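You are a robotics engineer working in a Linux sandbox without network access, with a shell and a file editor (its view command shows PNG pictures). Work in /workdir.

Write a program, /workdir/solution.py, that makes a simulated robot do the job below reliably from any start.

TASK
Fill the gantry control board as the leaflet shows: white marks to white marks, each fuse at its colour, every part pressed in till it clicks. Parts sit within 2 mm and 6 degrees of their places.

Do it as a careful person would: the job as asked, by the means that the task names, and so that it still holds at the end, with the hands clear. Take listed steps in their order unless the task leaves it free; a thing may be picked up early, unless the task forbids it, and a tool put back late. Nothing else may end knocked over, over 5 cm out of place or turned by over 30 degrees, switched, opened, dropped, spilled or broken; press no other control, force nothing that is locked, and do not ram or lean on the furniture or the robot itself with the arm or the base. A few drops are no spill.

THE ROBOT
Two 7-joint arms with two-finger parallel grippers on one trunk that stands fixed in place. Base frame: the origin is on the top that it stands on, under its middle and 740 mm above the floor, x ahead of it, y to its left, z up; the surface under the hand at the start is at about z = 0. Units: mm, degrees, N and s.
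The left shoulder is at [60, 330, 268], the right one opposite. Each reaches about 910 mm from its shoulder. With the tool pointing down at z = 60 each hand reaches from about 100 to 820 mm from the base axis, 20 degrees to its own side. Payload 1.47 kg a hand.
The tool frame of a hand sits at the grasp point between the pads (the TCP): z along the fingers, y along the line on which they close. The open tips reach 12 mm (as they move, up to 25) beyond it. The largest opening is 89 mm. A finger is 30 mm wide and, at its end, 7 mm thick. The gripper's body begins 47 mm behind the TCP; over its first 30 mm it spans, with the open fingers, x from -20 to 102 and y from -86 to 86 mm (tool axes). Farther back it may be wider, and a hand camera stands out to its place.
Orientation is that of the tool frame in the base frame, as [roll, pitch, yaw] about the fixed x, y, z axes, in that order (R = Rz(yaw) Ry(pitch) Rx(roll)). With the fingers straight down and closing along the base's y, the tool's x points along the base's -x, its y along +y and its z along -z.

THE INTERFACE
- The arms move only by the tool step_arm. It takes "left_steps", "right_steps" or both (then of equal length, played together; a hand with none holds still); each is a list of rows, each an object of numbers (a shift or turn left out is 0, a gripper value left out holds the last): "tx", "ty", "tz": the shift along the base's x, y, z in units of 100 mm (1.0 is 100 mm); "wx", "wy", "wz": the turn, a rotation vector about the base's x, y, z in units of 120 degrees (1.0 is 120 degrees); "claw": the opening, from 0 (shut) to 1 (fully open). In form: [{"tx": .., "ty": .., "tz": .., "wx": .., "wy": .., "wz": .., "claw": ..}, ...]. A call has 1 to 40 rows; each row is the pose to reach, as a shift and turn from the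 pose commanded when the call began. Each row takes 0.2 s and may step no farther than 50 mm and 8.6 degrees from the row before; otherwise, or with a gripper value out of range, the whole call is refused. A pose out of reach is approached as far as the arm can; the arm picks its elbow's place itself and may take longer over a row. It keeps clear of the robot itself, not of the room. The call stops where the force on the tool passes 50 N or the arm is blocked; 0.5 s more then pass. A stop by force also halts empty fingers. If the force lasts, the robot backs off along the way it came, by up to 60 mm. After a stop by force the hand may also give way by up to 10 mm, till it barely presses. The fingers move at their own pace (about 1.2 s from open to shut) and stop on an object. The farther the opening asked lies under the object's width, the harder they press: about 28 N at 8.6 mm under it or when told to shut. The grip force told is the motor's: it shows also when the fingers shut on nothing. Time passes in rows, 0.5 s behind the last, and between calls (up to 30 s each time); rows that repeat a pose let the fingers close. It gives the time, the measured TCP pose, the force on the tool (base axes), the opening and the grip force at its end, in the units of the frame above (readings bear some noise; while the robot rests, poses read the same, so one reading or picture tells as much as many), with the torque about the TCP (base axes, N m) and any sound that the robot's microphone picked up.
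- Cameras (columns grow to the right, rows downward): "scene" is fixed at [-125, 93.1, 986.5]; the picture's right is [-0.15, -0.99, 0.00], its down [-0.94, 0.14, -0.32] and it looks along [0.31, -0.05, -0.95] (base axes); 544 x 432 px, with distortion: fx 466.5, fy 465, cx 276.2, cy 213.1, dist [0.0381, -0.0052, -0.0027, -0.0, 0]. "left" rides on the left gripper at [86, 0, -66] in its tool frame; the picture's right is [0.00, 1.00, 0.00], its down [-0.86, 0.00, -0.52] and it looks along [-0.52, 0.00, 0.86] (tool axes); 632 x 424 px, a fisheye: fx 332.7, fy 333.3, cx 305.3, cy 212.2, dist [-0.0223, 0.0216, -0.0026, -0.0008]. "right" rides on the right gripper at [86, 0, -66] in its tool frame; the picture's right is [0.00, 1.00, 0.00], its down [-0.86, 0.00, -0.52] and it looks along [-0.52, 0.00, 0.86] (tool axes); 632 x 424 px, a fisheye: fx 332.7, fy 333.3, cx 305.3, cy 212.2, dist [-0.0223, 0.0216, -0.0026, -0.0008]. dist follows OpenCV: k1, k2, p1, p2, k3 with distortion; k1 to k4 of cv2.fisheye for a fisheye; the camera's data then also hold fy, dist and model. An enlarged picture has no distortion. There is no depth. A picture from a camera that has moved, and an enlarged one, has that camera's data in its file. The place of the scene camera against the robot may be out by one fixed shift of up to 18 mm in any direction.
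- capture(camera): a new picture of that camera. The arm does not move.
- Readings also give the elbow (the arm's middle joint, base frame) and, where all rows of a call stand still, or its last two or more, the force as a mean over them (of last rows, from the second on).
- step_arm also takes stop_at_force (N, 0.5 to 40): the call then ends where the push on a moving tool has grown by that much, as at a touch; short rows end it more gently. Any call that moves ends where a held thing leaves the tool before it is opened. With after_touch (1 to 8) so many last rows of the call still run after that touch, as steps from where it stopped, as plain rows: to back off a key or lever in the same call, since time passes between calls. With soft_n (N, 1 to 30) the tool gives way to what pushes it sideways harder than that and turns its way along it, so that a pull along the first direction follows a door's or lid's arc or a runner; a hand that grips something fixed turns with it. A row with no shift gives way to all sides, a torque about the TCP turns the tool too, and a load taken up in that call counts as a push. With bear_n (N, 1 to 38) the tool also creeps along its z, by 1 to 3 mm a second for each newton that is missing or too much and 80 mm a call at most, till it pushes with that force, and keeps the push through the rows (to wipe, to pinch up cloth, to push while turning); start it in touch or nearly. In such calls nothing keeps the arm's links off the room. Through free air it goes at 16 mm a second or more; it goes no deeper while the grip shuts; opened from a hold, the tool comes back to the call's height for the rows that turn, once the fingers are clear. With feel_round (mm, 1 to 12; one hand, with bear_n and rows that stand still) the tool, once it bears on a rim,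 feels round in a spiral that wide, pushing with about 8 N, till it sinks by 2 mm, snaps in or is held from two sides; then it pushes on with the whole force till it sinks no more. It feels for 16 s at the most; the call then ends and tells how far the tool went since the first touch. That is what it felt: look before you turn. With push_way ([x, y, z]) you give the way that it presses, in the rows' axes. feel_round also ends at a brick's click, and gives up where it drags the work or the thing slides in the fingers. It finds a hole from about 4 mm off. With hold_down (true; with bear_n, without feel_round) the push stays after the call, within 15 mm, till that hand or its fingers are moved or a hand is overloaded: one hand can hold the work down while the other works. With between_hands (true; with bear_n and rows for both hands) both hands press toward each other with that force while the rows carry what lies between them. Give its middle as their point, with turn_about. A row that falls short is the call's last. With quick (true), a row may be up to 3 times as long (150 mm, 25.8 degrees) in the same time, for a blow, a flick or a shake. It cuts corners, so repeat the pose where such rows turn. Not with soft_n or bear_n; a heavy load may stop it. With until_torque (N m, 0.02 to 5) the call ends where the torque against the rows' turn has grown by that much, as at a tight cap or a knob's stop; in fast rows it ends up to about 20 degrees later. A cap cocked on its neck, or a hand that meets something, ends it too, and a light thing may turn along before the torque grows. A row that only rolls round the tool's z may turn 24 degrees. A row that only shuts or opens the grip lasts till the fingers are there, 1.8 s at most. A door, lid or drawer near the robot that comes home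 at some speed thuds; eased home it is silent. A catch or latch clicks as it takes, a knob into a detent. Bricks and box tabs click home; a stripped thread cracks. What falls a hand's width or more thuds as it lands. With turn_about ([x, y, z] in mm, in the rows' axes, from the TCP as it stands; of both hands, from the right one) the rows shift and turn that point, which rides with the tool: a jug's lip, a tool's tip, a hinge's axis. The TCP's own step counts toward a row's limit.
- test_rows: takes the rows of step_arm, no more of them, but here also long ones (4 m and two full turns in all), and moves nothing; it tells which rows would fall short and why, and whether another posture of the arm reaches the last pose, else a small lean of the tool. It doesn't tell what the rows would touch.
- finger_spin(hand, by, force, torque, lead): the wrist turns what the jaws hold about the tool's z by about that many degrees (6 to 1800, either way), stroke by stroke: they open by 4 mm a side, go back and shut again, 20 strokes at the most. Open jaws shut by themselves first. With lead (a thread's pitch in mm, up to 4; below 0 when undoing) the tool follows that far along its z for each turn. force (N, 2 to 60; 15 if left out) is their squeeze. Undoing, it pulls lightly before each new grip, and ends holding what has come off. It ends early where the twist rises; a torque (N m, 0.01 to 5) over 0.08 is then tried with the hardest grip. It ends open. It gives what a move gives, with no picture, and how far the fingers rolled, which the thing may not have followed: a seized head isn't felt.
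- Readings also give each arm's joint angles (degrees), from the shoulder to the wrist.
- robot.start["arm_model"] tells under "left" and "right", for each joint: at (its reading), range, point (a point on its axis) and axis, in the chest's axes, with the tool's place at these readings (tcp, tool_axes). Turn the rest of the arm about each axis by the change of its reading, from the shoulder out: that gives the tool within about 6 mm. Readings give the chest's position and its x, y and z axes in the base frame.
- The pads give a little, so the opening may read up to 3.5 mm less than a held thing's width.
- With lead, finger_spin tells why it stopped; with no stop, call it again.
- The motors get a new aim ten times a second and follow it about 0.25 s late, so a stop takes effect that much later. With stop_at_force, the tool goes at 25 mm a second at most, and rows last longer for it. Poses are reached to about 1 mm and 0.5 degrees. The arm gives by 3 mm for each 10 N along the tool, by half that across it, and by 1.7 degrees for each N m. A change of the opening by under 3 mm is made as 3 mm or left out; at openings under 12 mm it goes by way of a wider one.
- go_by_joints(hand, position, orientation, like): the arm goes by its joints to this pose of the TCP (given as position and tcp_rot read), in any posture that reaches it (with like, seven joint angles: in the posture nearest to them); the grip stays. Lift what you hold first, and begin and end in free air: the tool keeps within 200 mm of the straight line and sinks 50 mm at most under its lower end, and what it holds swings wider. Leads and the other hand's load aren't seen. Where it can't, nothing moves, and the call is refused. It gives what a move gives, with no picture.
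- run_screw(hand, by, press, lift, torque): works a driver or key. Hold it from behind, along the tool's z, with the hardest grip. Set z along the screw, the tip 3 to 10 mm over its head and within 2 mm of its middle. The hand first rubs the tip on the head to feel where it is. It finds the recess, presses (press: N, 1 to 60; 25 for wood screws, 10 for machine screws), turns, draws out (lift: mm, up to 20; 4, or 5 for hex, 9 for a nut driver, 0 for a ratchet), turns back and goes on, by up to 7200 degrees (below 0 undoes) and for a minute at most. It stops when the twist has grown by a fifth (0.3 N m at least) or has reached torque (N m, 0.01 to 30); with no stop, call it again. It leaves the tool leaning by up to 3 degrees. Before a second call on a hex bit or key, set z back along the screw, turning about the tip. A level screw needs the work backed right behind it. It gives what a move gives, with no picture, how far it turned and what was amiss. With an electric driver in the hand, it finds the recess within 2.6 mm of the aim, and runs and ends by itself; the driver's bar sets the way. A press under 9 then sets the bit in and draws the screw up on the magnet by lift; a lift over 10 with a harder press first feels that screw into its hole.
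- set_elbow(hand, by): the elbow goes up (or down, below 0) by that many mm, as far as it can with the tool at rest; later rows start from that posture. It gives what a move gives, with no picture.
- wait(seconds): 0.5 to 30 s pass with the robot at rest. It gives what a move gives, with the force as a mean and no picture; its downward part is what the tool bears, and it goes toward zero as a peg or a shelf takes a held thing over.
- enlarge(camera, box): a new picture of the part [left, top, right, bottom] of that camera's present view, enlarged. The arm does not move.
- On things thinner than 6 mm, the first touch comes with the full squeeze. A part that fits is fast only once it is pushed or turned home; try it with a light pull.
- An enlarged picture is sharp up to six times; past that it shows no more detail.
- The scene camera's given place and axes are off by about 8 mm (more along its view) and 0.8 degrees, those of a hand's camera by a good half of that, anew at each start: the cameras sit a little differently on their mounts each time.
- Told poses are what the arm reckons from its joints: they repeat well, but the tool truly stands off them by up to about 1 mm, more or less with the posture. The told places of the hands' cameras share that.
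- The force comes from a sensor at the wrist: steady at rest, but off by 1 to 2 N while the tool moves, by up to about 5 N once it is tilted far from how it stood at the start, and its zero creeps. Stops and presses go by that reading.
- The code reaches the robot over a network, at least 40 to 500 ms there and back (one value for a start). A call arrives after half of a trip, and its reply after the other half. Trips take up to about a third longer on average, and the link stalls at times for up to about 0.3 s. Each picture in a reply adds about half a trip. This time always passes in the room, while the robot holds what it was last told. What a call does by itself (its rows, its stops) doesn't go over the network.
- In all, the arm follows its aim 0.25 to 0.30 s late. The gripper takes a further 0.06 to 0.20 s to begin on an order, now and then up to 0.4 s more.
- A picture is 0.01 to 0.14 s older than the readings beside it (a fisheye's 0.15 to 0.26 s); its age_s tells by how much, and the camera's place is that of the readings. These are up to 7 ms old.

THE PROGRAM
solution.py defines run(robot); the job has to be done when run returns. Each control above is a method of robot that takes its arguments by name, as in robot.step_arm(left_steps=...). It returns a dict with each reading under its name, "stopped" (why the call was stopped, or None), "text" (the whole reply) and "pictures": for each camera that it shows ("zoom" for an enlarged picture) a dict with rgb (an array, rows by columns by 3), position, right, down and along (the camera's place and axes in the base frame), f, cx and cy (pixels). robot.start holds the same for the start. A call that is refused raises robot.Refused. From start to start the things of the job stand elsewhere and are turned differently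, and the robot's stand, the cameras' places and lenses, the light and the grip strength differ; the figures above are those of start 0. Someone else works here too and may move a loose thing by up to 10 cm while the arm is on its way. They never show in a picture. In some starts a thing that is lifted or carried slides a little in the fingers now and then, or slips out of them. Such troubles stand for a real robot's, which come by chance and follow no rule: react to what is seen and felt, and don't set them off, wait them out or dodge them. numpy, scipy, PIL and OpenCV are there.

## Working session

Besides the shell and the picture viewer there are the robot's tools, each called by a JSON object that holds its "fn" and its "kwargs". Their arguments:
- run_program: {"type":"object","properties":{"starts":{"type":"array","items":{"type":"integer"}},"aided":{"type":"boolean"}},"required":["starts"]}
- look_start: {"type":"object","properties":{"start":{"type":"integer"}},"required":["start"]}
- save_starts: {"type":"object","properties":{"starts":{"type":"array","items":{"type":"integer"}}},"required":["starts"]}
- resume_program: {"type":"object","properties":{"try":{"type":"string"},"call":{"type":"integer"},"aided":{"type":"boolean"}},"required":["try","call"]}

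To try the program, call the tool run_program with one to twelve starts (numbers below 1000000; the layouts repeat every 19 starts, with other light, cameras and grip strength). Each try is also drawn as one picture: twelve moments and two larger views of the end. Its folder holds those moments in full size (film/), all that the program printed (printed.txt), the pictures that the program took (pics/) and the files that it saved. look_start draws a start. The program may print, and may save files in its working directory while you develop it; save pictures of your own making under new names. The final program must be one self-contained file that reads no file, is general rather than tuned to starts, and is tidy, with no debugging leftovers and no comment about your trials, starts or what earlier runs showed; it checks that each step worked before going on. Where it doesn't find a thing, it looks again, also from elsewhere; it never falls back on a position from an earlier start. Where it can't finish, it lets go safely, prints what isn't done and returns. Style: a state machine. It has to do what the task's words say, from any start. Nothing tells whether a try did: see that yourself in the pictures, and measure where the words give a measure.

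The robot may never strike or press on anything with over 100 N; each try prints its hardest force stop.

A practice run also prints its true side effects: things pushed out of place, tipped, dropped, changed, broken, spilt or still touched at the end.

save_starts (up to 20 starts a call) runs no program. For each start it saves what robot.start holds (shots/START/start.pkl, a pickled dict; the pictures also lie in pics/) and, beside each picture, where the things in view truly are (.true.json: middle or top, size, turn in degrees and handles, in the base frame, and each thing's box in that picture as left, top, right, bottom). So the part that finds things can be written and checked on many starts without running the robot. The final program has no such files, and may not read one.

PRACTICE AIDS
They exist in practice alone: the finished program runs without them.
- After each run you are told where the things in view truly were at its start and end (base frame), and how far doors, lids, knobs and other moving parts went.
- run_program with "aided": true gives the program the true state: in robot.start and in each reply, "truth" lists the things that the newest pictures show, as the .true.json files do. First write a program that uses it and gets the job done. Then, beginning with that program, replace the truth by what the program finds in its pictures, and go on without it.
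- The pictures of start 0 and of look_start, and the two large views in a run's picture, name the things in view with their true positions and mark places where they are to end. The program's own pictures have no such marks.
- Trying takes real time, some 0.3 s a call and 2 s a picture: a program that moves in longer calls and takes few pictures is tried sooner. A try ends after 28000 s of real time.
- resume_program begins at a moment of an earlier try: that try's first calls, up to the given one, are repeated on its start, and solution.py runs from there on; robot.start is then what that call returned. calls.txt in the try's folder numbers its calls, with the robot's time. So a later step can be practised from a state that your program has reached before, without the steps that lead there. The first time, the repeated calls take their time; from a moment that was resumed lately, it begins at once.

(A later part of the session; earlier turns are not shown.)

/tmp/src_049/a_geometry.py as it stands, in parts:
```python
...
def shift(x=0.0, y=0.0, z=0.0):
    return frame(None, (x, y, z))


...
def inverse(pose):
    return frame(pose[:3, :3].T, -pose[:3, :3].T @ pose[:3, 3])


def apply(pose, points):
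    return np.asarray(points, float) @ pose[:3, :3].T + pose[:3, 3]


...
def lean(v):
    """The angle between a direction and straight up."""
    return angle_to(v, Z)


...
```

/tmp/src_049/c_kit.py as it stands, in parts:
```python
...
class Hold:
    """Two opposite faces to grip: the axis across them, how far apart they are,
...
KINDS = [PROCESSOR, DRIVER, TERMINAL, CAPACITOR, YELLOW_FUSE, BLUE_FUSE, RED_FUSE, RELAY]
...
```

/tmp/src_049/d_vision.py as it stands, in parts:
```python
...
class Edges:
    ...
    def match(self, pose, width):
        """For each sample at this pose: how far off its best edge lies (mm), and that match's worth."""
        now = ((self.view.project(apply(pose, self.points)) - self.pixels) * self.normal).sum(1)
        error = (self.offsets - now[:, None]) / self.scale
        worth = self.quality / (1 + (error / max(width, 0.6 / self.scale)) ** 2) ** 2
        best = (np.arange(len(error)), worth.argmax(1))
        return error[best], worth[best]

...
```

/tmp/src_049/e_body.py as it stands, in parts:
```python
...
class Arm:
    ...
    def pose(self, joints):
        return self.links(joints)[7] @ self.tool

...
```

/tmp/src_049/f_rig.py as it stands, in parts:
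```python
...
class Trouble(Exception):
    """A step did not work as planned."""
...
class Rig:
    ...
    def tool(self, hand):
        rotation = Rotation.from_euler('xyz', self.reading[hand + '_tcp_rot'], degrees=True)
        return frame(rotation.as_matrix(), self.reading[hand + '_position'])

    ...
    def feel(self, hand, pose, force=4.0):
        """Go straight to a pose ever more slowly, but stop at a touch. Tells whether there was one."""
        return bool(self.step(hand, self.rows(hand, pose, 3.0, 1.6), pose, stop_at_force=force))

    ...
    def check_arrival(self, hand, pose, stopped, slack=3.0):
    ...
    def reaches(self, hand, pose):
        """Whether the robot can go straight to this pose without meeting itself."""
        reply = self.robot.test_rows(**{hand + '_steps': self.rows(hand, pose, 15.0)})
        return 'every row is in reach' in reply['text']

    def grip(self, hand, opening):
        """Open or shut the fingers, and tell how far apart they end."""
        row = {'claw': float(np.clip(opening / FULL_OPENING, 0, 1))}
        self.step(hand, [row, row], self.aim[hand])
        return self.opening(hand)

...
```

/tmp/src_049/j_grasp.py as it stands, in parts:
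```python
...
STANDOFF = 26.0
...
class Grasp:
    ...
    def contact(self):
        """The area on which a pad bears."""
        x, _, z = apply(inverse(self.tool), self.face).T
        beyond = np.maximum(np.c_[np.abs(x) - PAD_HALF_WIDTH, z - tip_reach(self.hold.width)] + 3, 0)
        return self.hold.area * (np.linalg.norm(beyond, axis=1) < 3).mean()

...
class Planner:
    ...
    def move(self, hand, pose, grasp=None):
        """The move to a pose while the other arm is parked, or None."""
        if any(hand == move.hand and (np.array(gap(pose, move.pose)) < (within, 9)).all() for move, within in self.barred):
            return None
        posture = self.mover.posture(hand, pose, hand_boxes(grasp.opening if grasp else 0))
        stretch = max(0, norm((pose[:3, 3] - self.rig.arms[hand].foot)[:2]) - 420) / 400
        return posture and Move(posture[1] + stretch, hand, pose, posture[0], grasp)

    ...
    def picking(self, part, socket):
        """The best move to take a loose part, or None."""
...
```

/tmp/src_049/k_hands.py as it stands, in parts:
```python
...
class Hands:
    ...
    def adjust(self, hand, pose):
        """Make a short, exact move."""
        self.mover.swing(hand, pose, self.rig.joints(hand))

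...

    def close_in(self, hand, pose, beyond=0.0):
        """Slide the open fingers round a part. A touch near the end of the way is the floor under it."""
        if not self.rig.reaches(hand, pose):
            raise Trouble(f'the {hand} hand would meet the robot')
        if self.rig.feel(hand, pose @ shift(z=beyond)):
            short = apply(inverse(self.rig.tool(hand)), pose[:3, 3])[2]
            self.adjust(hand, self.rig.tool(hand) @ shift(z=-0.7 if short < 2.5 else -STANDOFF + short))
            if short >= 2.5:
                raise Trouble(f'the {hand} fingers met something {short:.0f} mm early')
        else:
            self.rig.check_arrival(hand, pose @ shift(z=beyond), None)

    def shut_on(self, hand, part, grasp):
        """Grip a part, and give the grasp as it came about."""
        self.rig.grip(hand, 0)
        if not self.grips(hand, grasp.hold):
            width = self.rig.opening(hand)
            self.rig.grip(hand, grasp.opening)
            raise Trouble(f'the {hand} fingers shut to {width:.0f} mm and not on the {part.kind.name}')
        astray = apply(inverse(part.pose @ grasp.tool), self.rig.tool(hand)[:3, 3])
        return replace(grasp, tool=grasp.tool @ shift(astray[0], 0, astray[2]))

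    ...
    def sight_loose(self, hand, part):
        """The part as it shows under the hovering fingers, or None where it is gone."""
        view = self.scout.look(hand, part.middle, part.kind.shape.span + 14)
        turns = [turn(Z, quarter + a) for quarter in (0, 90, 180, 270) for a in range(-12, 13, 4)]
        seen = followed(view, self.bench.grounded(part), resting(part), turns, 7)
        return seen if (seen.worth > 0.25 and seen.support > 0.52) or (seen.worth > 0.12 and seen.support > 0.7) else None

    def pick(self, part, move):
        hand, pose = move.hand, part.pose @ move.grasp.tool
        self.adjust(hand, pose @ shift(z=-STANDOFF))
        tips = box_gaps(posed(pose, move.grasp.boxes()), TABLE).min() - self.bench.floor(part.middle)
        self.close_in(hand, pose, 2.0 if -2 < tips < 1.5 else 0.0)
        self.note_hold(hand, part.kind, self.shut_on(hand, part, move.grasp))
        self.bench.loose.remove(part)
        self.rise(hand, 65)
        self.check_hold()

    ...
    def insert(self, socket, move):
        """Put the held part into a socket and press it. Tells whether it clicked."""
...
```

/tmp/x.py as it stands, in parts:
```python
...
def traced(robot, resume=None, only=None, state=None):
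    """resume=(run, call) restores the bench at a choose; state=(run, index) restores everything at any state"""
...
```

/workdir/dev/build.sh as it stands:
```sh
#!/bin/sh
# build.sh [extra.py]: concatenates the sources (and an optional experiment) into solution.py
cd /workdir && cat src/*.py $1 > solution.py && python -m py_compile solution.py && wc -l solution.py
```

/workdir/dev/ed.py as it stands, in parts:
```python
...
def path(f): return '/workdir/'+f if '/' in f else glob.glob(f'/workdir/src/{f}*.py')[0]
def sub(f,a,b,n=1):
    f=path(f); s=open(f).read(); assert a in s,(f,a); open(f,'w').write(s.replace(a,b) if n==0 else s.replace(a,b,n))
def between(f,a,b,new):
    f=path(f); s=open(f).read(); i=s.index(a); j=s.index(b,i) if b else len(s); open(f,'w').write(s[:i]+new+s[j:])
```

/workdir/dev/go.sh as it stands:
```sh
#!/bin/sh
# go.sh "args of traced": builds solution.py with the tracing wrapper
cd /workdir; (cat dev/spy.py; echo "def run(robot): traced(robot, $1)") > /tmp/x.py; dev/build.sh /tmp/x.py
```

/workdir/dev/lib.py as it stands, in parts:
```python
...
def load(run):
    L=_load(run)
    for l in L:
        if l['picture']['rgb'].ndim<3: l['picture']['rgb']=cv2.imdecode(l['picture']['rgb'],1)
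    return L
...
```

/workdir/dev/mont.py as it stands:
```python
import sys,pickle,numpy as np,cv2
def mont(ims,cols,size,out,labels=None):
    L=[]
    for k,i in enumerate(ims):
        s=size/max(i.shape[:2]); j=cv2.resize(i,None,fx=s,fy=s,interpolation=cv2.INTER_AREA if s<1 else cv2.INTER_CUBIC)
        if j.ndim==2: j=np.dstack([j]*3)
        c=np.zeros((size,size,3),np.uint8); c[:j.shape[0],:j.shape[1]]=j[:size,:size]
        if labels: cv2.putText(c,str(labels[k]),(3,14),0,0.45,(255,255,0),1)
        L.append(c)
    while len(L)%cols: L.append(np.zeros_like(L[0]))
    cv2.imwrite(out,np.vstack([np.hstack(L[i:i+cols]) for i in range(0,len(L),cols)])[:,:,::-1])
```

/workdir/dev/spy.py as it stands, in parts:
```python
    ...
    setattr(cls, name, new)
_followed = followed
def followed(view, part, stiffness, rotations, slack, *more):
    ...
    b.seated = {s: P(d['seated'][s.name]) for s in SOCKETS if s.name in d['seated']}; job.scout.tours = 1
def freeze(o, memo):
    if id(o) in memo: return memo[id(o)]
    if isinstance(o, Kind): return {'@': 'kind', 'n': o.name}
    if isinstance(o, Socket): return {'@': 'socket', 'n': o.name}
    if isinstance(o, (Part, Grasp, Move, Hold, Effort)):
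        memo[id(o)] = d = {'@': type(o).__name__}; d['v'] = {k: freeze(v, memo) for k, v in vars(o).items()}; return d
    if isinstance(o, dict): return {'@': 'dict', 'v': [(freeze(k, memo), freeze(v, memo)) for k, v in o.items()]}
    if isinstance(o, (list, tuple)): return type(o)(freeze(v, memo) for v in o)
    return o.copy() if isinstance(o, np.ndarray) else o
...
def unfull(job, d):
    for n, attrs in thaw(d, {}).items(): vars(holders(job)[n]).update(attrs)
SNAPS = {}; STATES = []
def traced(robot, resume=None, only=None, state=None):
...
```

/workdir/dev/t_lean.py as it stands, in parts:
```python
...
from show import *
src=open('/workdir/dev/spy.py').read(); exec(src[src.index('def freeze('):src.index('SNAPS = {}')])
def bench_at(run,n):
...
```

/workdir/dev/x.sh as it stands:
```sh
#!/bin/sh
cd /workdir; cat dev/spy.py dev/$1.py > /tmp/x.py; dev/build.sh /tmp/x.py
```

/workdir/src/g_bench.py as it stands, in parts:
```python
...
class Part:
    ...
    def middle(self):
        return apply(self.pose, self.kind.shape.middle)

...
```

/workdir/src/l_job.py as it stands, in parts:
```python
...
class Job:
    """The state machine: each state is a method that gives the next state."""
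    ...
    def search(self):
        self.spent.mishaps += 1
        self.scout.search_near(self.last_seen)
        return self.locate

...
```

```bash
cd /workdir && cat > /tmp/t_h2.py <<'EOF'
import glob, re, collections
C = collections.Counter()
for f in sorted(glob.glob('/workdir/runs/0[345]*/trace.txt')):
    run = f.split('/')[3]
    if int(run[:3]) < 37: continue
    L = open(f).read().split('\n'); plan = None
    for i, l in enumerate(L):
        if l.startswith('    plan') and 'hold' in l: plan = l
        if re.match(r'\[S\d+ .*\] pick ', l) and plan:
            j = i + 1
            while j < len(L) and not L[j].startswith('[S'): j += 1
            body = ' '.join(L[i+1:j]); m = re.search(r'hold(\d) w([\d.]+)', plan); key = m.group(0)
            t = re.search(r'TROUBLE (.*)', body); res = 'ok' if not t else re.sub(r'left|right|\d+', '', t.group(1))[:40]
            C[key, res] += 1
            if key == 'hold2 w19.85':
                touch = 'changed by as much' in body
                w = re.findall(r' w ([\d.]+) g', body)
                z = re.findall(r'pos \[[^,]*, [^,]*, ([\d.]+)\]', body)
                print(run, res[:22].ljust(22), 'T' if touch else '-', 'LIMIT' if 'passed its limit' in body else '', re.sub(r'\s+', ' ', plan[9:])[:135].replace("hold2 w19.85", ''), w[1:2], z[:2])
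for k in sorted(C): print(k, C[k])
EOF
python3 /tmp/t_h2.py | cut -c1-230
```

```text
037_start58 ok                     T  [245.55 125.2 2.73] ('left', 11.8, ' +13 z[ 0. -1. 0.] x[-1. -0. 0.] tip[ 6.01 -2.15 3. ] A74') ['19.6'] ['24.6', '25.8']
037_start59 ok                     -  [364.19 -93.2 5.98] ('left', 14.5, ' +6 z[ 0.23 -0.97 0. ] x[0.97 0.23 0. ] tip[12.18 0.59 3. ] A45') ['19.6'] ['27.2', '27.6']
037_start62 the  fingers shut to   T  [327.5 -94.55 5.22] ('right', 12.5, ' +9 z[-0.26 -0.97 0. ] x[-0.97 0.26 0. ] tip[-12.49 -0.24 3. ] A55') ['13.2'] ['29.3', '30.6']
037_start62 the  fingers met somet T  [324.15 -94.51 5.04] ('right', 12.6, ' +9 z[-0.24 -0.97 0. ] x[ 0.97 -0.24 0. ] tip[-12.46 -0.44 3. ] A55') [] ['30.7']
037_start62 the  fingers met somet T  [324.66 -94.53 5.44] ('left', 12.8, ' +9 z[-0.29 -0.96 0. ] x[-0.96 0.29 0. ] tip[-12.43 0.35 3. ] A53') [] ['30.9']
037_start62 the  fingers met somet T  [324.65 -94.69 5.43] ('right', 13.1, ' +9 z[-0.48 -0.88 0. ] x[ 0.88 -0.48 0. ] tip[-11.5 3.98 3. ] A39') [] ['33.0']
037_start62 ok                     -  [324.58 -94.26 5.47] ('right', 13.2, ' +13 z[-0.29 -0.96 0. ] x[-0.96 0.29 0. ] tip[-17.69 1.93 3. ] A21') ['19.6'] ['25.9', '26.1']
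037_start67 the  fingers shut to   -  [349.67 -24. 14.74] ('right', 13.8, ' +13 z[-0.21 -0.98 0. ] x[ 0.98 -0.21 0. ] tip[-11.73 2.51 3. ] A23') ['13.2'] ['41.7', '42.1']
037_start67 ok                     -  [343.67 -27.56 14.73] ('right', 12.8, ' +13 z[-0.21 -0.98 0. ] x[ 0.98 -0.21 0. ] tip[-5.87 1.23 3. ] A41') ['19.6'] ['39.5', '40.3']
037_start68 ok                     -  [ 544.73 -213.71 2.72] ('right', 12.9, ' +13 z[ 0.21 -0.98 0. ] x[-0.98 -0.21 0. ] tip[5.92 1.02 3. ] A43') ['19.6'] ['27.3', '27.7']
037_start69 ok                     -  [234.36 -22.03 2.73] ('left', 12.4, ' +13 z[-0. -1. 0.] x[ 1. -0. 0.] tip[-12. -2.16 3. ] A48') ['19.6'] ['25.0', '25.5']
037_start69 ok                     T  [345.1 81.12 2.75] ('left', 11.8, ' +13 z[-0. -1. 0.] x[-1. 0. 0.] tip[ 5.99 -2.2 3. ] A74') ['19.6'] ['24.8', '25.8']
038_start1007 ok                     T  [ 149.45 -100.24 2.7 ] ('left', 11.4, ' +13 z[-0. -1. 0.] x[ 1. -0. 0.] tip[-0. -2.17 3. ] A74') ['19.6'] ['25.0', '25.8']
038_start1009 ok                     -  [364.13 -92.8 6. ] ('right', 14.5, ' +6 z[ 0.23 -0.97 0. ] x[0.97 0.23 0. ] tip[12.17 0.7 3. ] A46') ['19.5'] ['27.7', '28.1']
038_start1012 ok                     T  [ 427.33 -140.02 2.99] ('right', 12.1, ' +13 z[0.01 1. 0. ] x[ 1. -0.01 0. ] tip[0.01 0.96 3. ] A54') ['19.5'] ['26.1', '26.4']
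038_start1012 ok                     T  [327.45 -94.64 5.58] ('right', 12.7, ' +9 z[-0.3 -0.95 0. ] x[-0.95 0.3 0. ] tip[-12.4 0.57 3. ] A52') ['19.5'] ['27.1', '28.0']
038_start1013 ok                     -  [ 412.2 -202.42 2.72] ('left', 11.9, ' +13 z[ 0. -1. 0.] x[1. 0. 0.] tip[ 0.01 -2.17 3. ] A74') ['19.6'] ['25.0', '25.5']
038_start1013 ok                     -  [ 385.78 -123.94 12.04] ('right', 12.7, ' +13 z[ 0.74 -0.68 0. ] x[-0.68 -0.74 0. ] tip[4.54 3.97 3. ] A46') ['19.6'] ['34.4', '34.4']
038_start1017 ok                     -  [350.48 -23.99 14.71] ('right', 13.5, ' +9 z[-0.21 -0.98 0. ] x[ 0.98 -0.21 0. ] tip[-5.88 1.19 3. ] A41') ['19.6'] ['39.9', '40.2']
039_start1102 the  fingers shut to   -  [ 341.04 -103.88 2.75] ('right', 19.1, ' +6 z[-0.59 -0.81 0. ] x[ 0.81 -0.59 0. ] tip[-8.97 8.07 3. ] A11') ['13.6'] ['31.9', '31.8']
039_start1104 ok                     T  [363.71 -93.56 5.79] ('left', 14.5, ' +6 z[ 0.2 -0.98 0. ] x[0.98 0.2 0. ] tip[12.19 0.31 3. ] A46') ['19.5'] ['27.4', '28.2']
039_start1107 ok                     T  [327.37 -93.76 5.31] ('right', 12.6, ' +9 z[-0.27 -0.96 0. ] x[ 0.96 -0.27 0. ] tip[-12.46 0.07 3. ] A54') ['19.5'] ['29.0', '29.9']
039_start1108 ok                     -  [ 412.43 -203.27 2.72] ('left', 11.9, ' +13 z[-0. -1. 0.] x[ 1. -0. 0.] tip[-0. -2.17 3. ] A74') ['19.6'] ['24.6', '25.1']
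039_start1108 ok                     -  [ 386.67 -124.84 12.13] ('right', 13.0, ' +13 z[ 0.73 -0.68 0. ] x[-0.68 -0.73 0. ] tip[3.89 4.57 3. ] A39') ['19.6'] ['35.6', '35.6']
043_start2005 the  fingers shut to   -  [350.47 -24.1 14.78] ('right', 13.9, ' +13 z[-0.41 -0.91 0. ] x[ 0.91 -0.41 0. ] tip[-11.19 4.38 3. ] A25') ['14.1'] ['41.3', '42.6']
043_start2005 ok                     -  [346.42 -26.28 14.75] ('right', 13.4, ' +9 z[-0.21 -0.98 0. ] x[ 0.98 -0.21 0. ] tip[-5.92 1.03 3. ] A43') ['19.5'] ['40.2', '40.4']
043_start2006 ok                     T  [ 544.86 -214.07 2.73] ('right', 12.0, ' +13 z[-0. -1. 0.] x[-1. 0. 0.] tip[-6. -2.16 3. ] A74') ['19.6'] ['25.1', '26.1']
043_start2007 ok                     T  [234.38 -22.08 2.76] ('left', 12.4, ' +13 z[-0. -1. 0.] x[ 1. -0. 0.] tip[-12.01 -2.12 3. ] A48') ['19.5'] ['24.8', '25.8']
043_start2007 ok                     -  [345.1 80.88 2.72] ('left', 11.8, ' +13 z[ 0. -1. 0.] x[-1. -0. 0.] tip[ 6. -2.16 3. ] A74') ['19.5'] ['24.8', '25.3']
043_start2008 ok                     T  [324.12 144.19 14.73] ('left', 14.2, ' +9 z[-0. -1. 0.] x[-1. 0. 0.] tip[-17.5 -2.16 3. ] A22') ['19.5'] ['37.4', '38.5']
043_start2010 ok                     -  [ 177.58 -306.31 2.71] ('left', 15.2, ' +13 z[-0.41 -0.91 0. ] x[ 0.91 -0.41 0. ] tip[-11.45 3.79 3. ] A30') ['19.1'] ['28.4', '29.1']
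049_start100 ok                     T  [327.45 -95.32 5.56] ('right', 12.0, ' +13 z[-0.3 -0.95 0. ] x[ 0.95 -0.3 0. ] tip[-12.41 0.52 3. ] A52') ['19.7'] ['27.8', '28.5']
049_start105 the  fingers shut to   -  [349.79 -23.39 14.71] ('right', 13.8, ' +13 z[-0.21 -0.98 0. ] x[ 0.98 -0.21 0. ] tip[-11.75 2.45 3. ] A23') ['13.7'] ['41.9', '42.2']
049_start105 the  fingers shut to   T  [346.91 -24.65 14.71] ('right', 13.6, ' +13 z[-0.41 -0.91 0. ] x[ 0.91 -0.41 0. ] tip[-11.36 4. 3. ] A30') ['14.4'] ['41.7', '43.0']
049_start105 the  fingers shut to   T  [343.47 -27.06 14.74] ('right', 13.4, ' +9 z[-0.2 -0.98 0. ] x[ 0.98 -0.2 0. ] tip[-5.93 0.98 3. ] A44') ['13.7'] ['40.5', '42.5']
049_start105 the  fingers shut to   T  [341.83 -28.83 14.78] ('right', 13.6, ' +13 z[-0.41 -0.91 0. ] x[ 0.91 -0.41 0. ] tip[-11.41 3.89 3. ] A30') ['13.7'] ['41.9', '42.8']
049_start105 ok                     -  [339.78 -29.33 14.72] ('right', 13.4, ' +9 z[-0.21 -0.98 0. ] x[ 0.98 -0.21 0. ] tip[-12.06 0.95 3. ] A39') ['19.2'] ['41.0', '41.1']
049_start106 ok                     -  [ 544.37 -213.9 2.7 ] ('right', 12.0, ' +13 z[ 0. -1. 0.] x[-1. -0. 0.] tip[-6. -2.17 3. ] A74') ['19.6'] ['24.9', '25.3']
049_start107 ok                     -  [234.44 -21.67 2.72] ('left', 12.4, ' +13 z[-0. -1. 0.] x[ 1. -0. 0.] tip[-12. -2.16 3. ] A48') ['19.6'] ['24.7', '25.1']
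049_start107 ok                     T  [345. 81.68 2.74] ('left', 11.8, ' +13 z[ 0. -1. 0.] x[-1. -0. 0.] tip[ 6. -2.16 3. ] A74') ['19.6'] ['24.8', '25.8']
049_start126 the  fingers shut to   T  [234.54 -21.96 2.71] ('left', 12.4, ' +13 z[-0. -1. 0.] x[ 1. -0. 0.] tip[-12. -2.15 3. ] A48') ['13.3'] ['24.5', '27.6']
049_start126 ok                     T  [235.29 -25.11 2.74] ('left', 13.1, ' +9 z[-0. -1. 0.] x[-1. 0. 0.] tip[-12. -2.16 3. ] A48') ['19.5'] ['24.9', '25.7']
049_start126 ok                     T  [343.77 80.35 2.73] ('left', 11.8, ' +13 z[-0. -1. 0.] x[-1. 0. 0.] tip[ 5.99 -2.19 3. ] A74') ['19.5'] ['24.6', '25.5']
049_start88 ok                     -  [234.68 -21.92 2.73] ('left', 12.4, ' +13 z[-0. -1. 0.] x[ 1. -0. 0.] tip[-12.01 -2.14 3. ] A48') ['19.6'] ['25.2', '25.7']
049_start88 ok                     T  [345.61 80.91 2.74] ('left', 11.8, ' +13 z[ 0. -1. 0.] x[-1. -0. 0.] tip[ 6.01 -2.15 3. ] A74') ['19.6'] ['25.2', '26.2']
050_start126 the  fingers shut to   T  [234.4 -21.86 2.74] ('left', 12.4, ' +13 z[ 0. -1. 0.] x[1. 0. 0.] tip[-12. -2.2 3. ] A48') ['13.5'] ['24.9', '27.0']
050_start126 ok                     -  [234.68 -25.25 2.74] ('left', 13.1, ' +9 z[ 0. -1. 0.] x[-1. -0. 0.] tip[-12. -2.19 3. ] A48') ['19.5'] ['24.8', '25.1']
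050_start126 the  fingers shut to   T LIMIT [343.85 80.54 2.73] ('left', 11.8, ' +13 z[-0. -1. 0.] x[-1. 0. 0.] tip[ 6. -2.18 3. ] A74') ['0.0'] ['24.5', '29.3']
050_start126 ok                     -  [344.01 85.81 2.76] ('left', 11.8, ' +13 z[-0. -1. 0.] x[-1. 0. 0.] tip[ 5.99 -2.19 3. ] A74') ['19.5'] ['24.5', '25.0']
('hold0 w13', 'ok') 234
('hold0 w13.8', 'ok') 85
('hold0 w19', 'ok') 226
('hold0 w19', 'the  fingers met something  mm early') 1
('hold0 w19', 'the  fingers shut to  mm and not on the ') 1
('hold0 w19', 'the  hand was stopped in row  ( hand): t') 1
('hold0 w23', 'ok') 13
('hold0 w27', 'ok') 54
('hold0 w50', 'ok') 16
('hold1 w12', 'ok') 104
('hold1 w12.25', 'ok') 219
('hold1 w18', 'ok') 71
('hold1 w20.2', 'ok') 9
('hold1 w22', 'ok') 111
('hold1 w22', 'the  fingers met something  mm early') 1
('hold1 w22', 'the  fingers shut to  mm and not on the ') 1
('hold1 w22', 'the  hand was stopped in row  ( hand): t') 1
('hold1 w27', 'ok') 78
('hold1 w5.4', 'ok') 20
('hold1 w5.4', 'the  hand was stopped in row  ( hand): t') 3
('hold2 w18.9', 'ok') 1
('hold2 w19.85', 'ok') 35
('hold2 w19.85', 'the  fingers met something  mm early') 3
('hold2 w19.85', 'the  fingers shut to  mm and not on the ') 11
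('hold2 w22.8', 'ok') 2
('hold2 w23.9', 'ok') 1
('hold2 w39', 'ok') 4
```

```bash
cd /workdir && python3 - <<'EOF'
import sys; sys.path.insert(0,'dev')
from ed import *
between('k', "    def close_in(self, hand, pose, beyond=0.0):", "    def shut_on(self", '''    def close_in(self, hand, pose, to_floor=False):
        """Slide the open fingers round a part. They ease off what they touch at
        the end of the way, unless that is the floor and they are to stand on it."""
        end = pose @ shift(z=2.0 * to_floor)
        if not self.rig.reaches(hand, pose):
            raise Trouble(f'the {hand} hand would meet the robot')
        if not self.rig.feel(hand, end):
            return self.rig.check_arrival(hand, end, None)
        short = apply(inverse(self.rig.tool(hand)), pose[:3, 3])[2]
        if short >= 2.5:
            self.adjust(hand, self.rig.tool(hand) @ shift(z=short - STANDOFF))
            raise Trouble(f'the {hand} fingers met something {short:.0f} mm early')
        if not to_floor:
            self.adjust(hand, self.rig.tool(hand) @ shift(z=-0.7))

''')
sub('k', "self.close_in(hand, pose, 2.0 if -2 < tips < 1.5 else 0.0)", "self.close_in(hand, pose, -2 < tips < 1.5)")
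EOF
grep -n -A22 "def close_in" src/k_hands.py; sed -n 1,25p src/c_kit.py; dev/st.sh 049_start126 | cut -c1-200 | grep -A1 "20 A"; grep -n "\] pick 20 A" runs/049_start126/trace.txt runs/050_start126/trace.txt;  grep -n "\] pick 15 A" runs/050_start126/trace.txt; tail -2 runs/050_start126/calls.txt
cat > dev/x_pick.py <<'EOF'
import os
def stop(self): return None
Job.route = stop
Job.recover = stop
def run(robot):
    traced(robot, state=eval(open('/workdir/dev/which.txt').read()))
    print(''.join(l[:230].rstrip() + '\n' for l in open('trace.txt')))
EOF
dev/x.sh x_pick
```

```text
55:    def close_in(self, hand, pose, to_floor=False):
56-        """Slide the open fingers round a part. They ease off what they touch at
57-        the end of the way, unless that is the floor and they are to stand on it."""
58-        end = pose @ shift(z=2.0 * to_floor)
59-        if not self.rig.reaches(hand, pose):
60-            raise Trouble(f'the {hand} hand would meet the robot')
61-        if not self.rig.feel(hand, end):
62-            return self.rig.check_arrival(hand, end, None)
63-        short = apply(inverse(self.rig.tool(hand)), pose[:3, 3])[2]
64-        if short >= 2.5:
65-            self.adjust(hand, self.rig.tool(hand) @ shift(z=short - STANDOFF))
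66-            raise Trouble(f'the {hand} fingers met something {short:.0f} mm early')
67-        if not to_floor:
68-            self.adjust(hand, self.rig.tool(hand) @ shift(z=-0.7))
69-
70-    def shut_on(self, hand, part, grasp):
71-        """Grip a part, and give the grasp as it came about."""
72-        self.rig.grip(hand, 0)
73-        if not self.grips(hand, grasp.hold):
74-            width = self.rig.opening(hand)
75-            self.rig.grip(hand, grasp.opening)
76-            raise Trouble(f'the {hand} fingers shut to {width:.0f} mm and not on the {part.kind.name}')
77-        astray = apply(inverse(part.pose @ grasp.tool), self.rig.tool(hand)[:3, 3])


# ----------------------------------------------------------------- the kit
# A part's frame has its origin where it bears on its socket and, once it is
# seated, the board's axes. The board's frame lies on the table under its middle.

@dataclass(frozen=True)
class Hold:
    """Two opposite faces to grip: the axis across them, how far apart they are,
    their middle and their half sizes. A spare hold only serves to move the part."""
    axis: int
    width: float
    middle: tuple
    half: tuple
    spare: bool = False

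    @property
    def points(self):
        grid = np.array(list(itertools.product(np.linspace(-0.92, 0.92, 12), repeat=2)))
        return self.middle + np.insert(grid, self.axis, 0, axis=1) * self.half

    @property
    def area(self):
        return 4 * np.delete(self.half, self.axis).prod()

[S105 c494] 20 A: locate approach aim pick <the left fingers shut to 13 mm and not o> recover locate approach aim pick route lay_down locate approach aim pick route pass_over route insert release veri
[S127 c615] 15 A: locate approach aim pick route lay_down locate approach aim pick route pass_over route insert release verify choose
runs/049_start126/trace.txt:313:[S108 c513 t=900 real=969] pick 20 A
runs/049_start126/trace.txt:326:[S113 c541 t=949 real=1007] pick 20 A
runs/049_start126/trace.txt:341:[S119 c575 t=1010 real=1056] pick 20 A
runs/050_start126/trace.txt:72:[S22 c465 t=838 real=180] pick 20 A
runs/050_start126/trace.txt:85:[S27 c494 t=885 real=205] pick 20 A
runs/050_start126/trace.txt:100:[S33 c527 t=947 real=245] pick 20 A
133:[S44 c583 t=1049 real=317] pick 15 A
147:[S49 c607 t=1093 real=340] pick 15 A
163:[S55 c641 t=1153 real=378] pick 15 A
860 1534.9 s enlarge
861 1537.9 s go_by_joints
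2902 solution.py
```

```bash
cd /workdir && echo "('050_start126', 22)" > dev/which.txt
```

```text
(no output)
```

{"fn": "resume_program", "kwargs": {"try": "050_start126", "call": 465}}

```text
start 126: the program ran to its end; ended at 849 s after 6 calls; force stops 0; side effects: cb fuse2 is still touched; picture: runs/051_start126/film.png
truly, at the start (base frame, mm): purple stepper driver middle [361.0, 370.0, 12.0], turned 34.0 degrees; green terminal block middle [91.0, 123.0, 12.0], turned -109.0 degrees; purple stepper driver middle [234.0, 372.0, 12.0], turned -178.0 degrees; green terminal block middle [79.0, 232.0, 12.0], turned 113.0 degrees; purple stepper driver middle [321.0, 439.0, 12.0], turned 77.0 degrees; green terminal block middle [143.0, 65.0, 7.0], turned -80.0 degrees; red fuse middle [300.0, 58.0, 7.0], turned 92.0 degrees; blue fuse middle [345.0, 81.0, 3.0], turned -89.0 degrees; yellow fuse middle [235.0, -22.0, 3.0], turned 36.0 degrees; black relay middle [314.0, 379.0, 18.0], turned 16.0 degrees; black relay middle [278.0, 496.0, 18.0], turned 35.0 degrees; blue processor module middle [54.0, 448.0, 10.0], turned 134.0 degrees; brown capacitor middle [116.0, -93.0, 9.0], turned 114.0 degrees; control board leaflet middle [504.0, 207.0, 133.0], turned -88.0 degrees; dark output flange middle [252.0, 700.0, 26.0], turned -80.0 degrees; pink parts holder middle [175.0, -41.0, 8.0], turned -65.0 degrees
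truly, at the end (base frame, mm): purple stepper driver middle [251.0, 227.0, 26.0], turned -89.0 degrees; green terminal block middle [301.0, 227.0, 26.0], turned -90.0 degrees; purple stepper driver middle [251.0, 179.0, 26.0], turned -90.0 degrees; purple stepper driver middle [251.0, 275.0, 26.0], turned -90.0 degrees; green terminal block middle [301.0, 275.0, 26.0], turned -91.0 degrees; red fuse middle [300.0, 58.0, 7.0], turned 92.0 degrees; blue fuse middle [345.0, 81.0, 3.0], turned -89.0 degrees; yellow fuse middle [234.0, -21.0, 66.0], turned 91.0 degrees; black relay middle [314.0, 379.0, 18.0], turned 16.0 degrees; black relay middle [278.0, 496.0, 18.0], turned 35.0 degrees; blue processor module middle [267.0, 92.0, 24.0], turned -90.0 degrees; brown capacitor middle [277.0, 136.0, 34.0], turned -90.0 degrees; pink parts holder middle [175.0, -41.0, 8.0], turned -65.0 degrees; green puzzle piece middle [195.0, -218.0, 16.0], turned -8.0 degrees; white puzzle piece middle [330.0, -218.0, 16.0], turned 96.0 degrees; pink puzzle piece middle [290.0, -325.0, 16.0], turned 176.0 degrees
time 848.5 real 5 seated 8
[S0 c465 t=839 real=0] pick 20 A
      #468 step_arm left {'stop_at_force': 4.0} pos [245.2, -20.0, 24.6] F [-0.3, 0.9, 3.0] w 33.3 g 0.8 | None | []
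      #469 step_arm left {} pos [245.3, -20.1, 25.1] F [-0.4, 1.4, 4.8] w 19.5 g 28.3 | None | []
[S1 c471 t=848 real=5] route 20 A
```

```bash
cd /workdir && echo "('050_start126', 44)" > dev/which.txt
```

```text
(no output)
```

{"fn": "resume_program", "kwargs": {"try": "050_start126", "call": 583}}

```text
start 126: the program ran to its end; ended at 1065 s after 6 calls; force stops 0; side effects: cb fuse1 is still touched; picture: runs/052_start126/film.png
truly, at the start (base frame, mm): purple stepper driver middle [361.0, 370.0, 12.0], turned 34.0 degrees; green terminal block middle [91.0, 123.0, 12.0], turned -109.0 degrees; purple stepper driver middle [234.0, 372.0, 12.0], turned -178.0 degrees; green terminal block middle [79.0, 232.0, 12.0], turned 113.0 degrees; purple stepper driver middle [321.0, 439.0, 12.0], turned 77.0 degrees; green terminal block middle [143.0, 65.0, 7.0], turned -80.0 degrees; red fuse middle [300.0, 58.0, 7.0], turned 92.0 degrees; blue fuse middle [345.0, 81.0, 3.0], turned -89.0 degrees; yellow fuse middle [235.0, -22.0, 3.0], turned 36.0 degrees; black relay middle [314.0, 379.0, 18.0], turned 16.0 degrees; black relay middle [278.0, 496.0, 18.0], turned 35.0 degrees; blue processor module middle [54.0, 448.0, 10.0], turned 134.0 degrees; brown capacitor middle [116.0, -93.0, 9.0], turned 114.0 degrees; control board leaflet middle [504.0, 207.0, 133.0], turned -88.0 degrees; dark output flange middle [252.0, 700.0, 26.0], turned -80.0 degrees; pink parts holder middle [175.0, -41.0, 8.0], turned -65.0 degrees
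truly, at the end (base frame, mm): purple stepper driver middle [251.0, 227.0, 26.0], turned -89.0 degrees; green terminal block middle [301.0, 227.0, 26.0], turned -90.0 degrees; purple stepper driver middle [251.0, 179.0, 26.0], turned -90.0 degrees; green terminal block middle [301.0, 179.0, 26.0], turned -90.0 degrees; purple stepper driver middle [251.0, 275.0, 26.0], turned -90.0 degrees; green terminal block middle [301.0, 275.0, 26.0], turned -91.0 degrees; red fuse middle [300.0, 58.0, 7.0], turned 92.0 degrees; blue fuse middle [345.0, 81.0, 66.0], turned -85.0 degrees; yellow fuse middle [217.0, 146.0, 15.0], turned 94.0 degrees; black relay middle [314.0, 379.0, 18.0], turned 16.0 degrees; black relay middle [278.0, 496.0, 18.0], turned 35.0 degrees; blue processor module middle [267.0, 92.0, 24.0], turned -90.0 degrees; brown capacitor middle [277.0, 136.0, 34.0], turned -90.0 degrees; control board leaflet middle [504.0, 207.0, 133.0], turned -88.0 degrees; pink parts holder middle [175.0, -41.0, 8.0], turned -65.0 degrees; white puzzle piece middle [330.0, -218.0, 16.0], turned 96.0 degrees
time 1064.9 real 5 seated 9
[S0 c583 t=1056 real=0] pick 15 A
      #586 step_arm left {'stop_at_force': 4.0} pos [350.1, 80.8, 24.7] F [-0.6, 1.1, 2.9] w 32.8 g 0.0 | None | []
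      #587 step_arm left {} pos [350.3, 80.5, 25.2] F [-0.6, 0.6, 4.3] w 19.5 g 27.5 | None | []
[S1 c589 t=1065 real=5] route 15 A
```

```bash
cd /workdir && cat > dev/x_pick.py <<'EOF'
def trials(self):
    hands, rig, hand, part, grasp = self.hands, self.rig, self.move.hand, self.part, self.move.grasp
    for back in (0, 0, 0, 0, 0, 0, 0.7, 0, 0.7, 0, 0.7, 0):
        pose = part.pose @ grasp.tool
        hands.adjust(hand, pose @ shift(z=-STANDOFF))
        seen = hands.sight_loose(hand, part)
        if not seen: print('lost'); break
        part.pose = seen.pose; pose = part.pose @ grasp.tool
        hands.adjust(hand, pose @ shift(z=-STANDOFF))
        touch = rig.feel(hand, pose @ shift(z=4.0)); z0 = rig.tool(hand)[2, 3]
        if back: hands.adjust(hand, rig.tool(hand) @ shift(z=-back))
        w = rig.grip(hand, 0); print('back', back, 'touch', touch, 'z', z0, rig.tool(hand)[2, 3], 'w', w, 'F', rig.reading[hand + '_ft_force'], rig.reading['stopped'], part.middle)
        rig.grip(hand, grasp.opening)
        hands.adjust(hand, rig.tool(hand) @ shift(z=-STANDOFF))
    return None
Job.pick = trials
def run(robot):
    traced(robot, state=eval(open('/workdir/dev/which.txt').read()))
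EOF
dev/x.sh x_pick; echo "('050_start126', 22)" > dev/which.txt
```

```text
2913 solution.py
```

{"fn": "resume_program", "kwargs": {"try": "050_start126", "call": 465}}

```text
start 126: the program ran to its end; ended at 914 s after 51 calls; force stops 0; side effects: none; picture: runs/053_start126/film.png
truly, at the start (base frame, mm): purple stepper driver middle [361.0, 370.0, 12.0], turned 34.0 degrees; green terminal block middle [91.0, 123.0, 12.0], turned -109.0 degrees; purple stepper driver middle [234.0, 372.0, 12.0], turned -178.0 degrees; green terminal block middle [79.0, 232.0, 12.0], turned 113.0 degrees; purple stepper driver middle [321.0, 439.0, 12.0], turned 77.0 degrees; green terminal block middle [143.0, 65.0, 7.0], turned -80.0 degrees; red fuse middle [300.0, 58.0, 7.0], turned 92.0 degrees; blue fuse middle [345.0, 81.0, 3.0], turned -89.0 degrees; yellow fuse middle [235.0, -22.0, 3.0], turned 36.0 degrees; black relay middle [314.0, 379.0, 18.0], turned 16.0 degrees; black relay middle [278.0, 496.0, 18.0], turned 35.0 degrees; blue processor module middle [54.0, 448.0, 10.0], turned 134.0 degrees; brown capacitor middle [116.0, -93.0, 9.0], turned 114.0 degrees; control board leaflet middle [504.0, 207.0, 133.0], turned -88.0 degrees; dark output flange middle [252.0, 700.0, 26.0], turned -80.0 degrees; pink parts holder middle [175.0, -41.0, 8.0], turned -65.0 degrees
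truly, at the end (base frame, mm): purple stepper driver middle [251.0, 227.0, 26.0], turned -89.0 degrees; green terminal block middle [301.0, 227.0, 26.0], turned -90.0 degrees; purple stepper driver middle [251.0, 179.0, 26.0], turned -90.0 degrees; green terminal block middle [301.0, 179.0, 26.0], turned -90.0 degrees; purple stepper driver middle [251.0, 275.0, 26.0], turned -90.0 degrees; green terminal block middle [301.0, 275.0, 26.0], turned -91.0 degrees; red fuse middle [300.0, 58.0, 7.0], turned 92.0 degrees; blue fuse middle [345.0, 81.0, 3.0], turned -89.0 degrees; yellow fuse middle [232.0, -25.0, 3.0], turned 95.0 degrees; black relay middle [314.0, 379.0, 18.0], turned 16.0 degrees; black relay middle [278.0, 496.0, 18.0], turned 35.0 degrees; blue processor module middle [267.0, 92.0, 24.0], turned -90.0 degrees; brown capacitor middle [277.0, 136.0, 34.0], turned -90.0 degrees; pink parts holder middle [175.0, -41.0, 8.0], turned -65.0 degrees; green puzzle piece middle [195.0, -218.0, 16.0], turned -8.0 degrees; white puzzle piece middle [330.0, -218.0, 16.0], turned 96.0 degrees
back 0 touch True z 24.8 25.2 w 19.5 F [-0.1, 1.0, 3.0] None [233.62 -21.73   2.59]
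back 0 touch True z 24.6 25.1 w 19.5 F [0.3, 0.8, 1.7] None [233.33 -21.79   2.58]
back 0 touch True z 24.5 25.0 w 19.5 F [0.0, 0.7, 2.1] None [232.07 -21.21   2.74]
back 0 touch True z 24.5 25.0 w 19.5 F [0.3, 0.9, 1.8] None [232.29 -21.26   2.54]
back 0 touch True z 24.7 27.6 w 13.5 F [0.4, 1.3, 3.3] None [231.5  -20.89   2.81]
back 0 touch True z 25.0 25.4 w 19.5 F [0.0, 1.1, 2.4] None [231.14 -24.06   2.59]
lost
time 913.7 real 37 seated 8
```

```bash
cd /workdir && cat > dev/t_hold2.py <<'EOF'
from lib import *
import re, os, time
os.chdir('/tmp'); exec(open('/workdir/dev/spy.py').read().split('_followed = followed')[0]); src = open('/workdir/dev/spy.py').read()
exec(src[src.index('def freeze'):src.index('SNAPS = {}')])
class R: pass
CASES = [('049_start126', [106, 128]), ('049_start105', [116, 126]), ('049_start106', None), ('049_start100', None), ('043_start2008', None), ('043_start2010', None), ('039_start1108', None), ('039_start1104', None), ('038_start1007', None), ('039_start1102', None)]
for run, idx in CASES:
    S = pickle.load(open(f'/workdir/runs/{run}/states.pkl', 'rb'))
    if idx is None:
        L = open(f'/workdir/runs/{run}/trace.txt').read().split('\n')
        idx = [int(re.match(r'\[S(\d+)', L[i-1]).group(1)) for i, l in enumerate(L) if 'plan' in l and 'hold2 w19.85' in l and L[i-1].startswith('[S')][:2]
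    for i in idx:
        out = []
        for half in (2.7, 1.2, None):
            for k in KINDS:
                if 'fuse' in k.name: k.holds[2:] = [Hold(2, 19.85, (0, 0, 3), (7.5, half, 0), True)] if half else []
            r = R(); r.start = pickle.load(open(f'/workdir/runs/{run}/start.pkl', 'rb')); job = Job(r)
            try: unfull(job, S[i]['state'])
            except Exception as e: print(run, 'cannot', e); break
            job.rig.reading = S[i]['reading']
            m = job.planner.picking(job.part, job.socket if job.part.kind is job.socket.kind else None)
            out.append(m and f'{m.cost:.1f} h{m.grasp.hold.axis} t{lean(-m.pose[:3,2]):.0f} A{m.grasp.contact():.0f}')
        print(run, i, S[i]['name'], job.part.middle.round(), out, flush=True)
EOF
cd dev; timeout 550 python3 t_hold2.py
```

```text
049_start126 106 approach [235. -22.   3.] ['12.4 h2 t0 A48', '12.7 h2 t0 A24', None]
049_start126 128 approach [344.  80.   3.] ['11.8 h2 t0 A74', '11.9 h2 t0 A36', None]
049_start105 116 approach [350. -23.  15.] ['13.8 h2 t12 A23', '15.6 h2 t24 A12', None]
049_start105 126 approach [343. -27.  15.] ['13.4 h2 t12 A44', '14.7 h2 t12 A22', None]
049_start106 87 approach [ 544. -214.    3.] ['12.0 h2 t0 A74', '12.1 h2 t0 A36', '13.2 h0 t12 A36']
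049_start100 108 approach [327. -95.   6.] ['12.0 h2 t3 A52', '12.6 h2 t3 A26', None]
043_start2008 146 approach [324. 144.  15.] ['14.2 h2 t0 A22', '14.7 h2 t0 A24', None]
043_start2010 123 approach [ 178. -306.    3.] ['15.2 h2 t24 A30', '15.7 h0 t36 A24', '15.7 h0 t36 A24']
039_start1108 135 approach [ 412. -203.    3.] ['11.9 h2 t0 A74', '12.1 h2 t0 A36', None]
039_start1108 152 approach [ 387. -125.   12.] ['13.0 h2 t25 A39', '14.1 h2 t25 A17', None]
039_start1104 133 approach [364. -94.   6.] ['14.5 h2 t7 A46', '15.5 h2 t7 A24', None]
038_start1007 76 approach [ 149. -100.    3.] ['11.4 h2 t0 A74', '11.6 h2 t0 A36', '13.0 h0 t0 A18']
039_start1102 210 approach [ 341. -104.    3.] ['19.1 h2 t36 A11', None, None]
```

```bash
cd /workdir && dev/build.sh && cp solution.py /tmp/solution_054.py && rm -rf /tmp/src_054 && cp -r src /tmp/src_054 && dev/go.sh ""
```

```text
2759 solution.py
2896 solution.py
```

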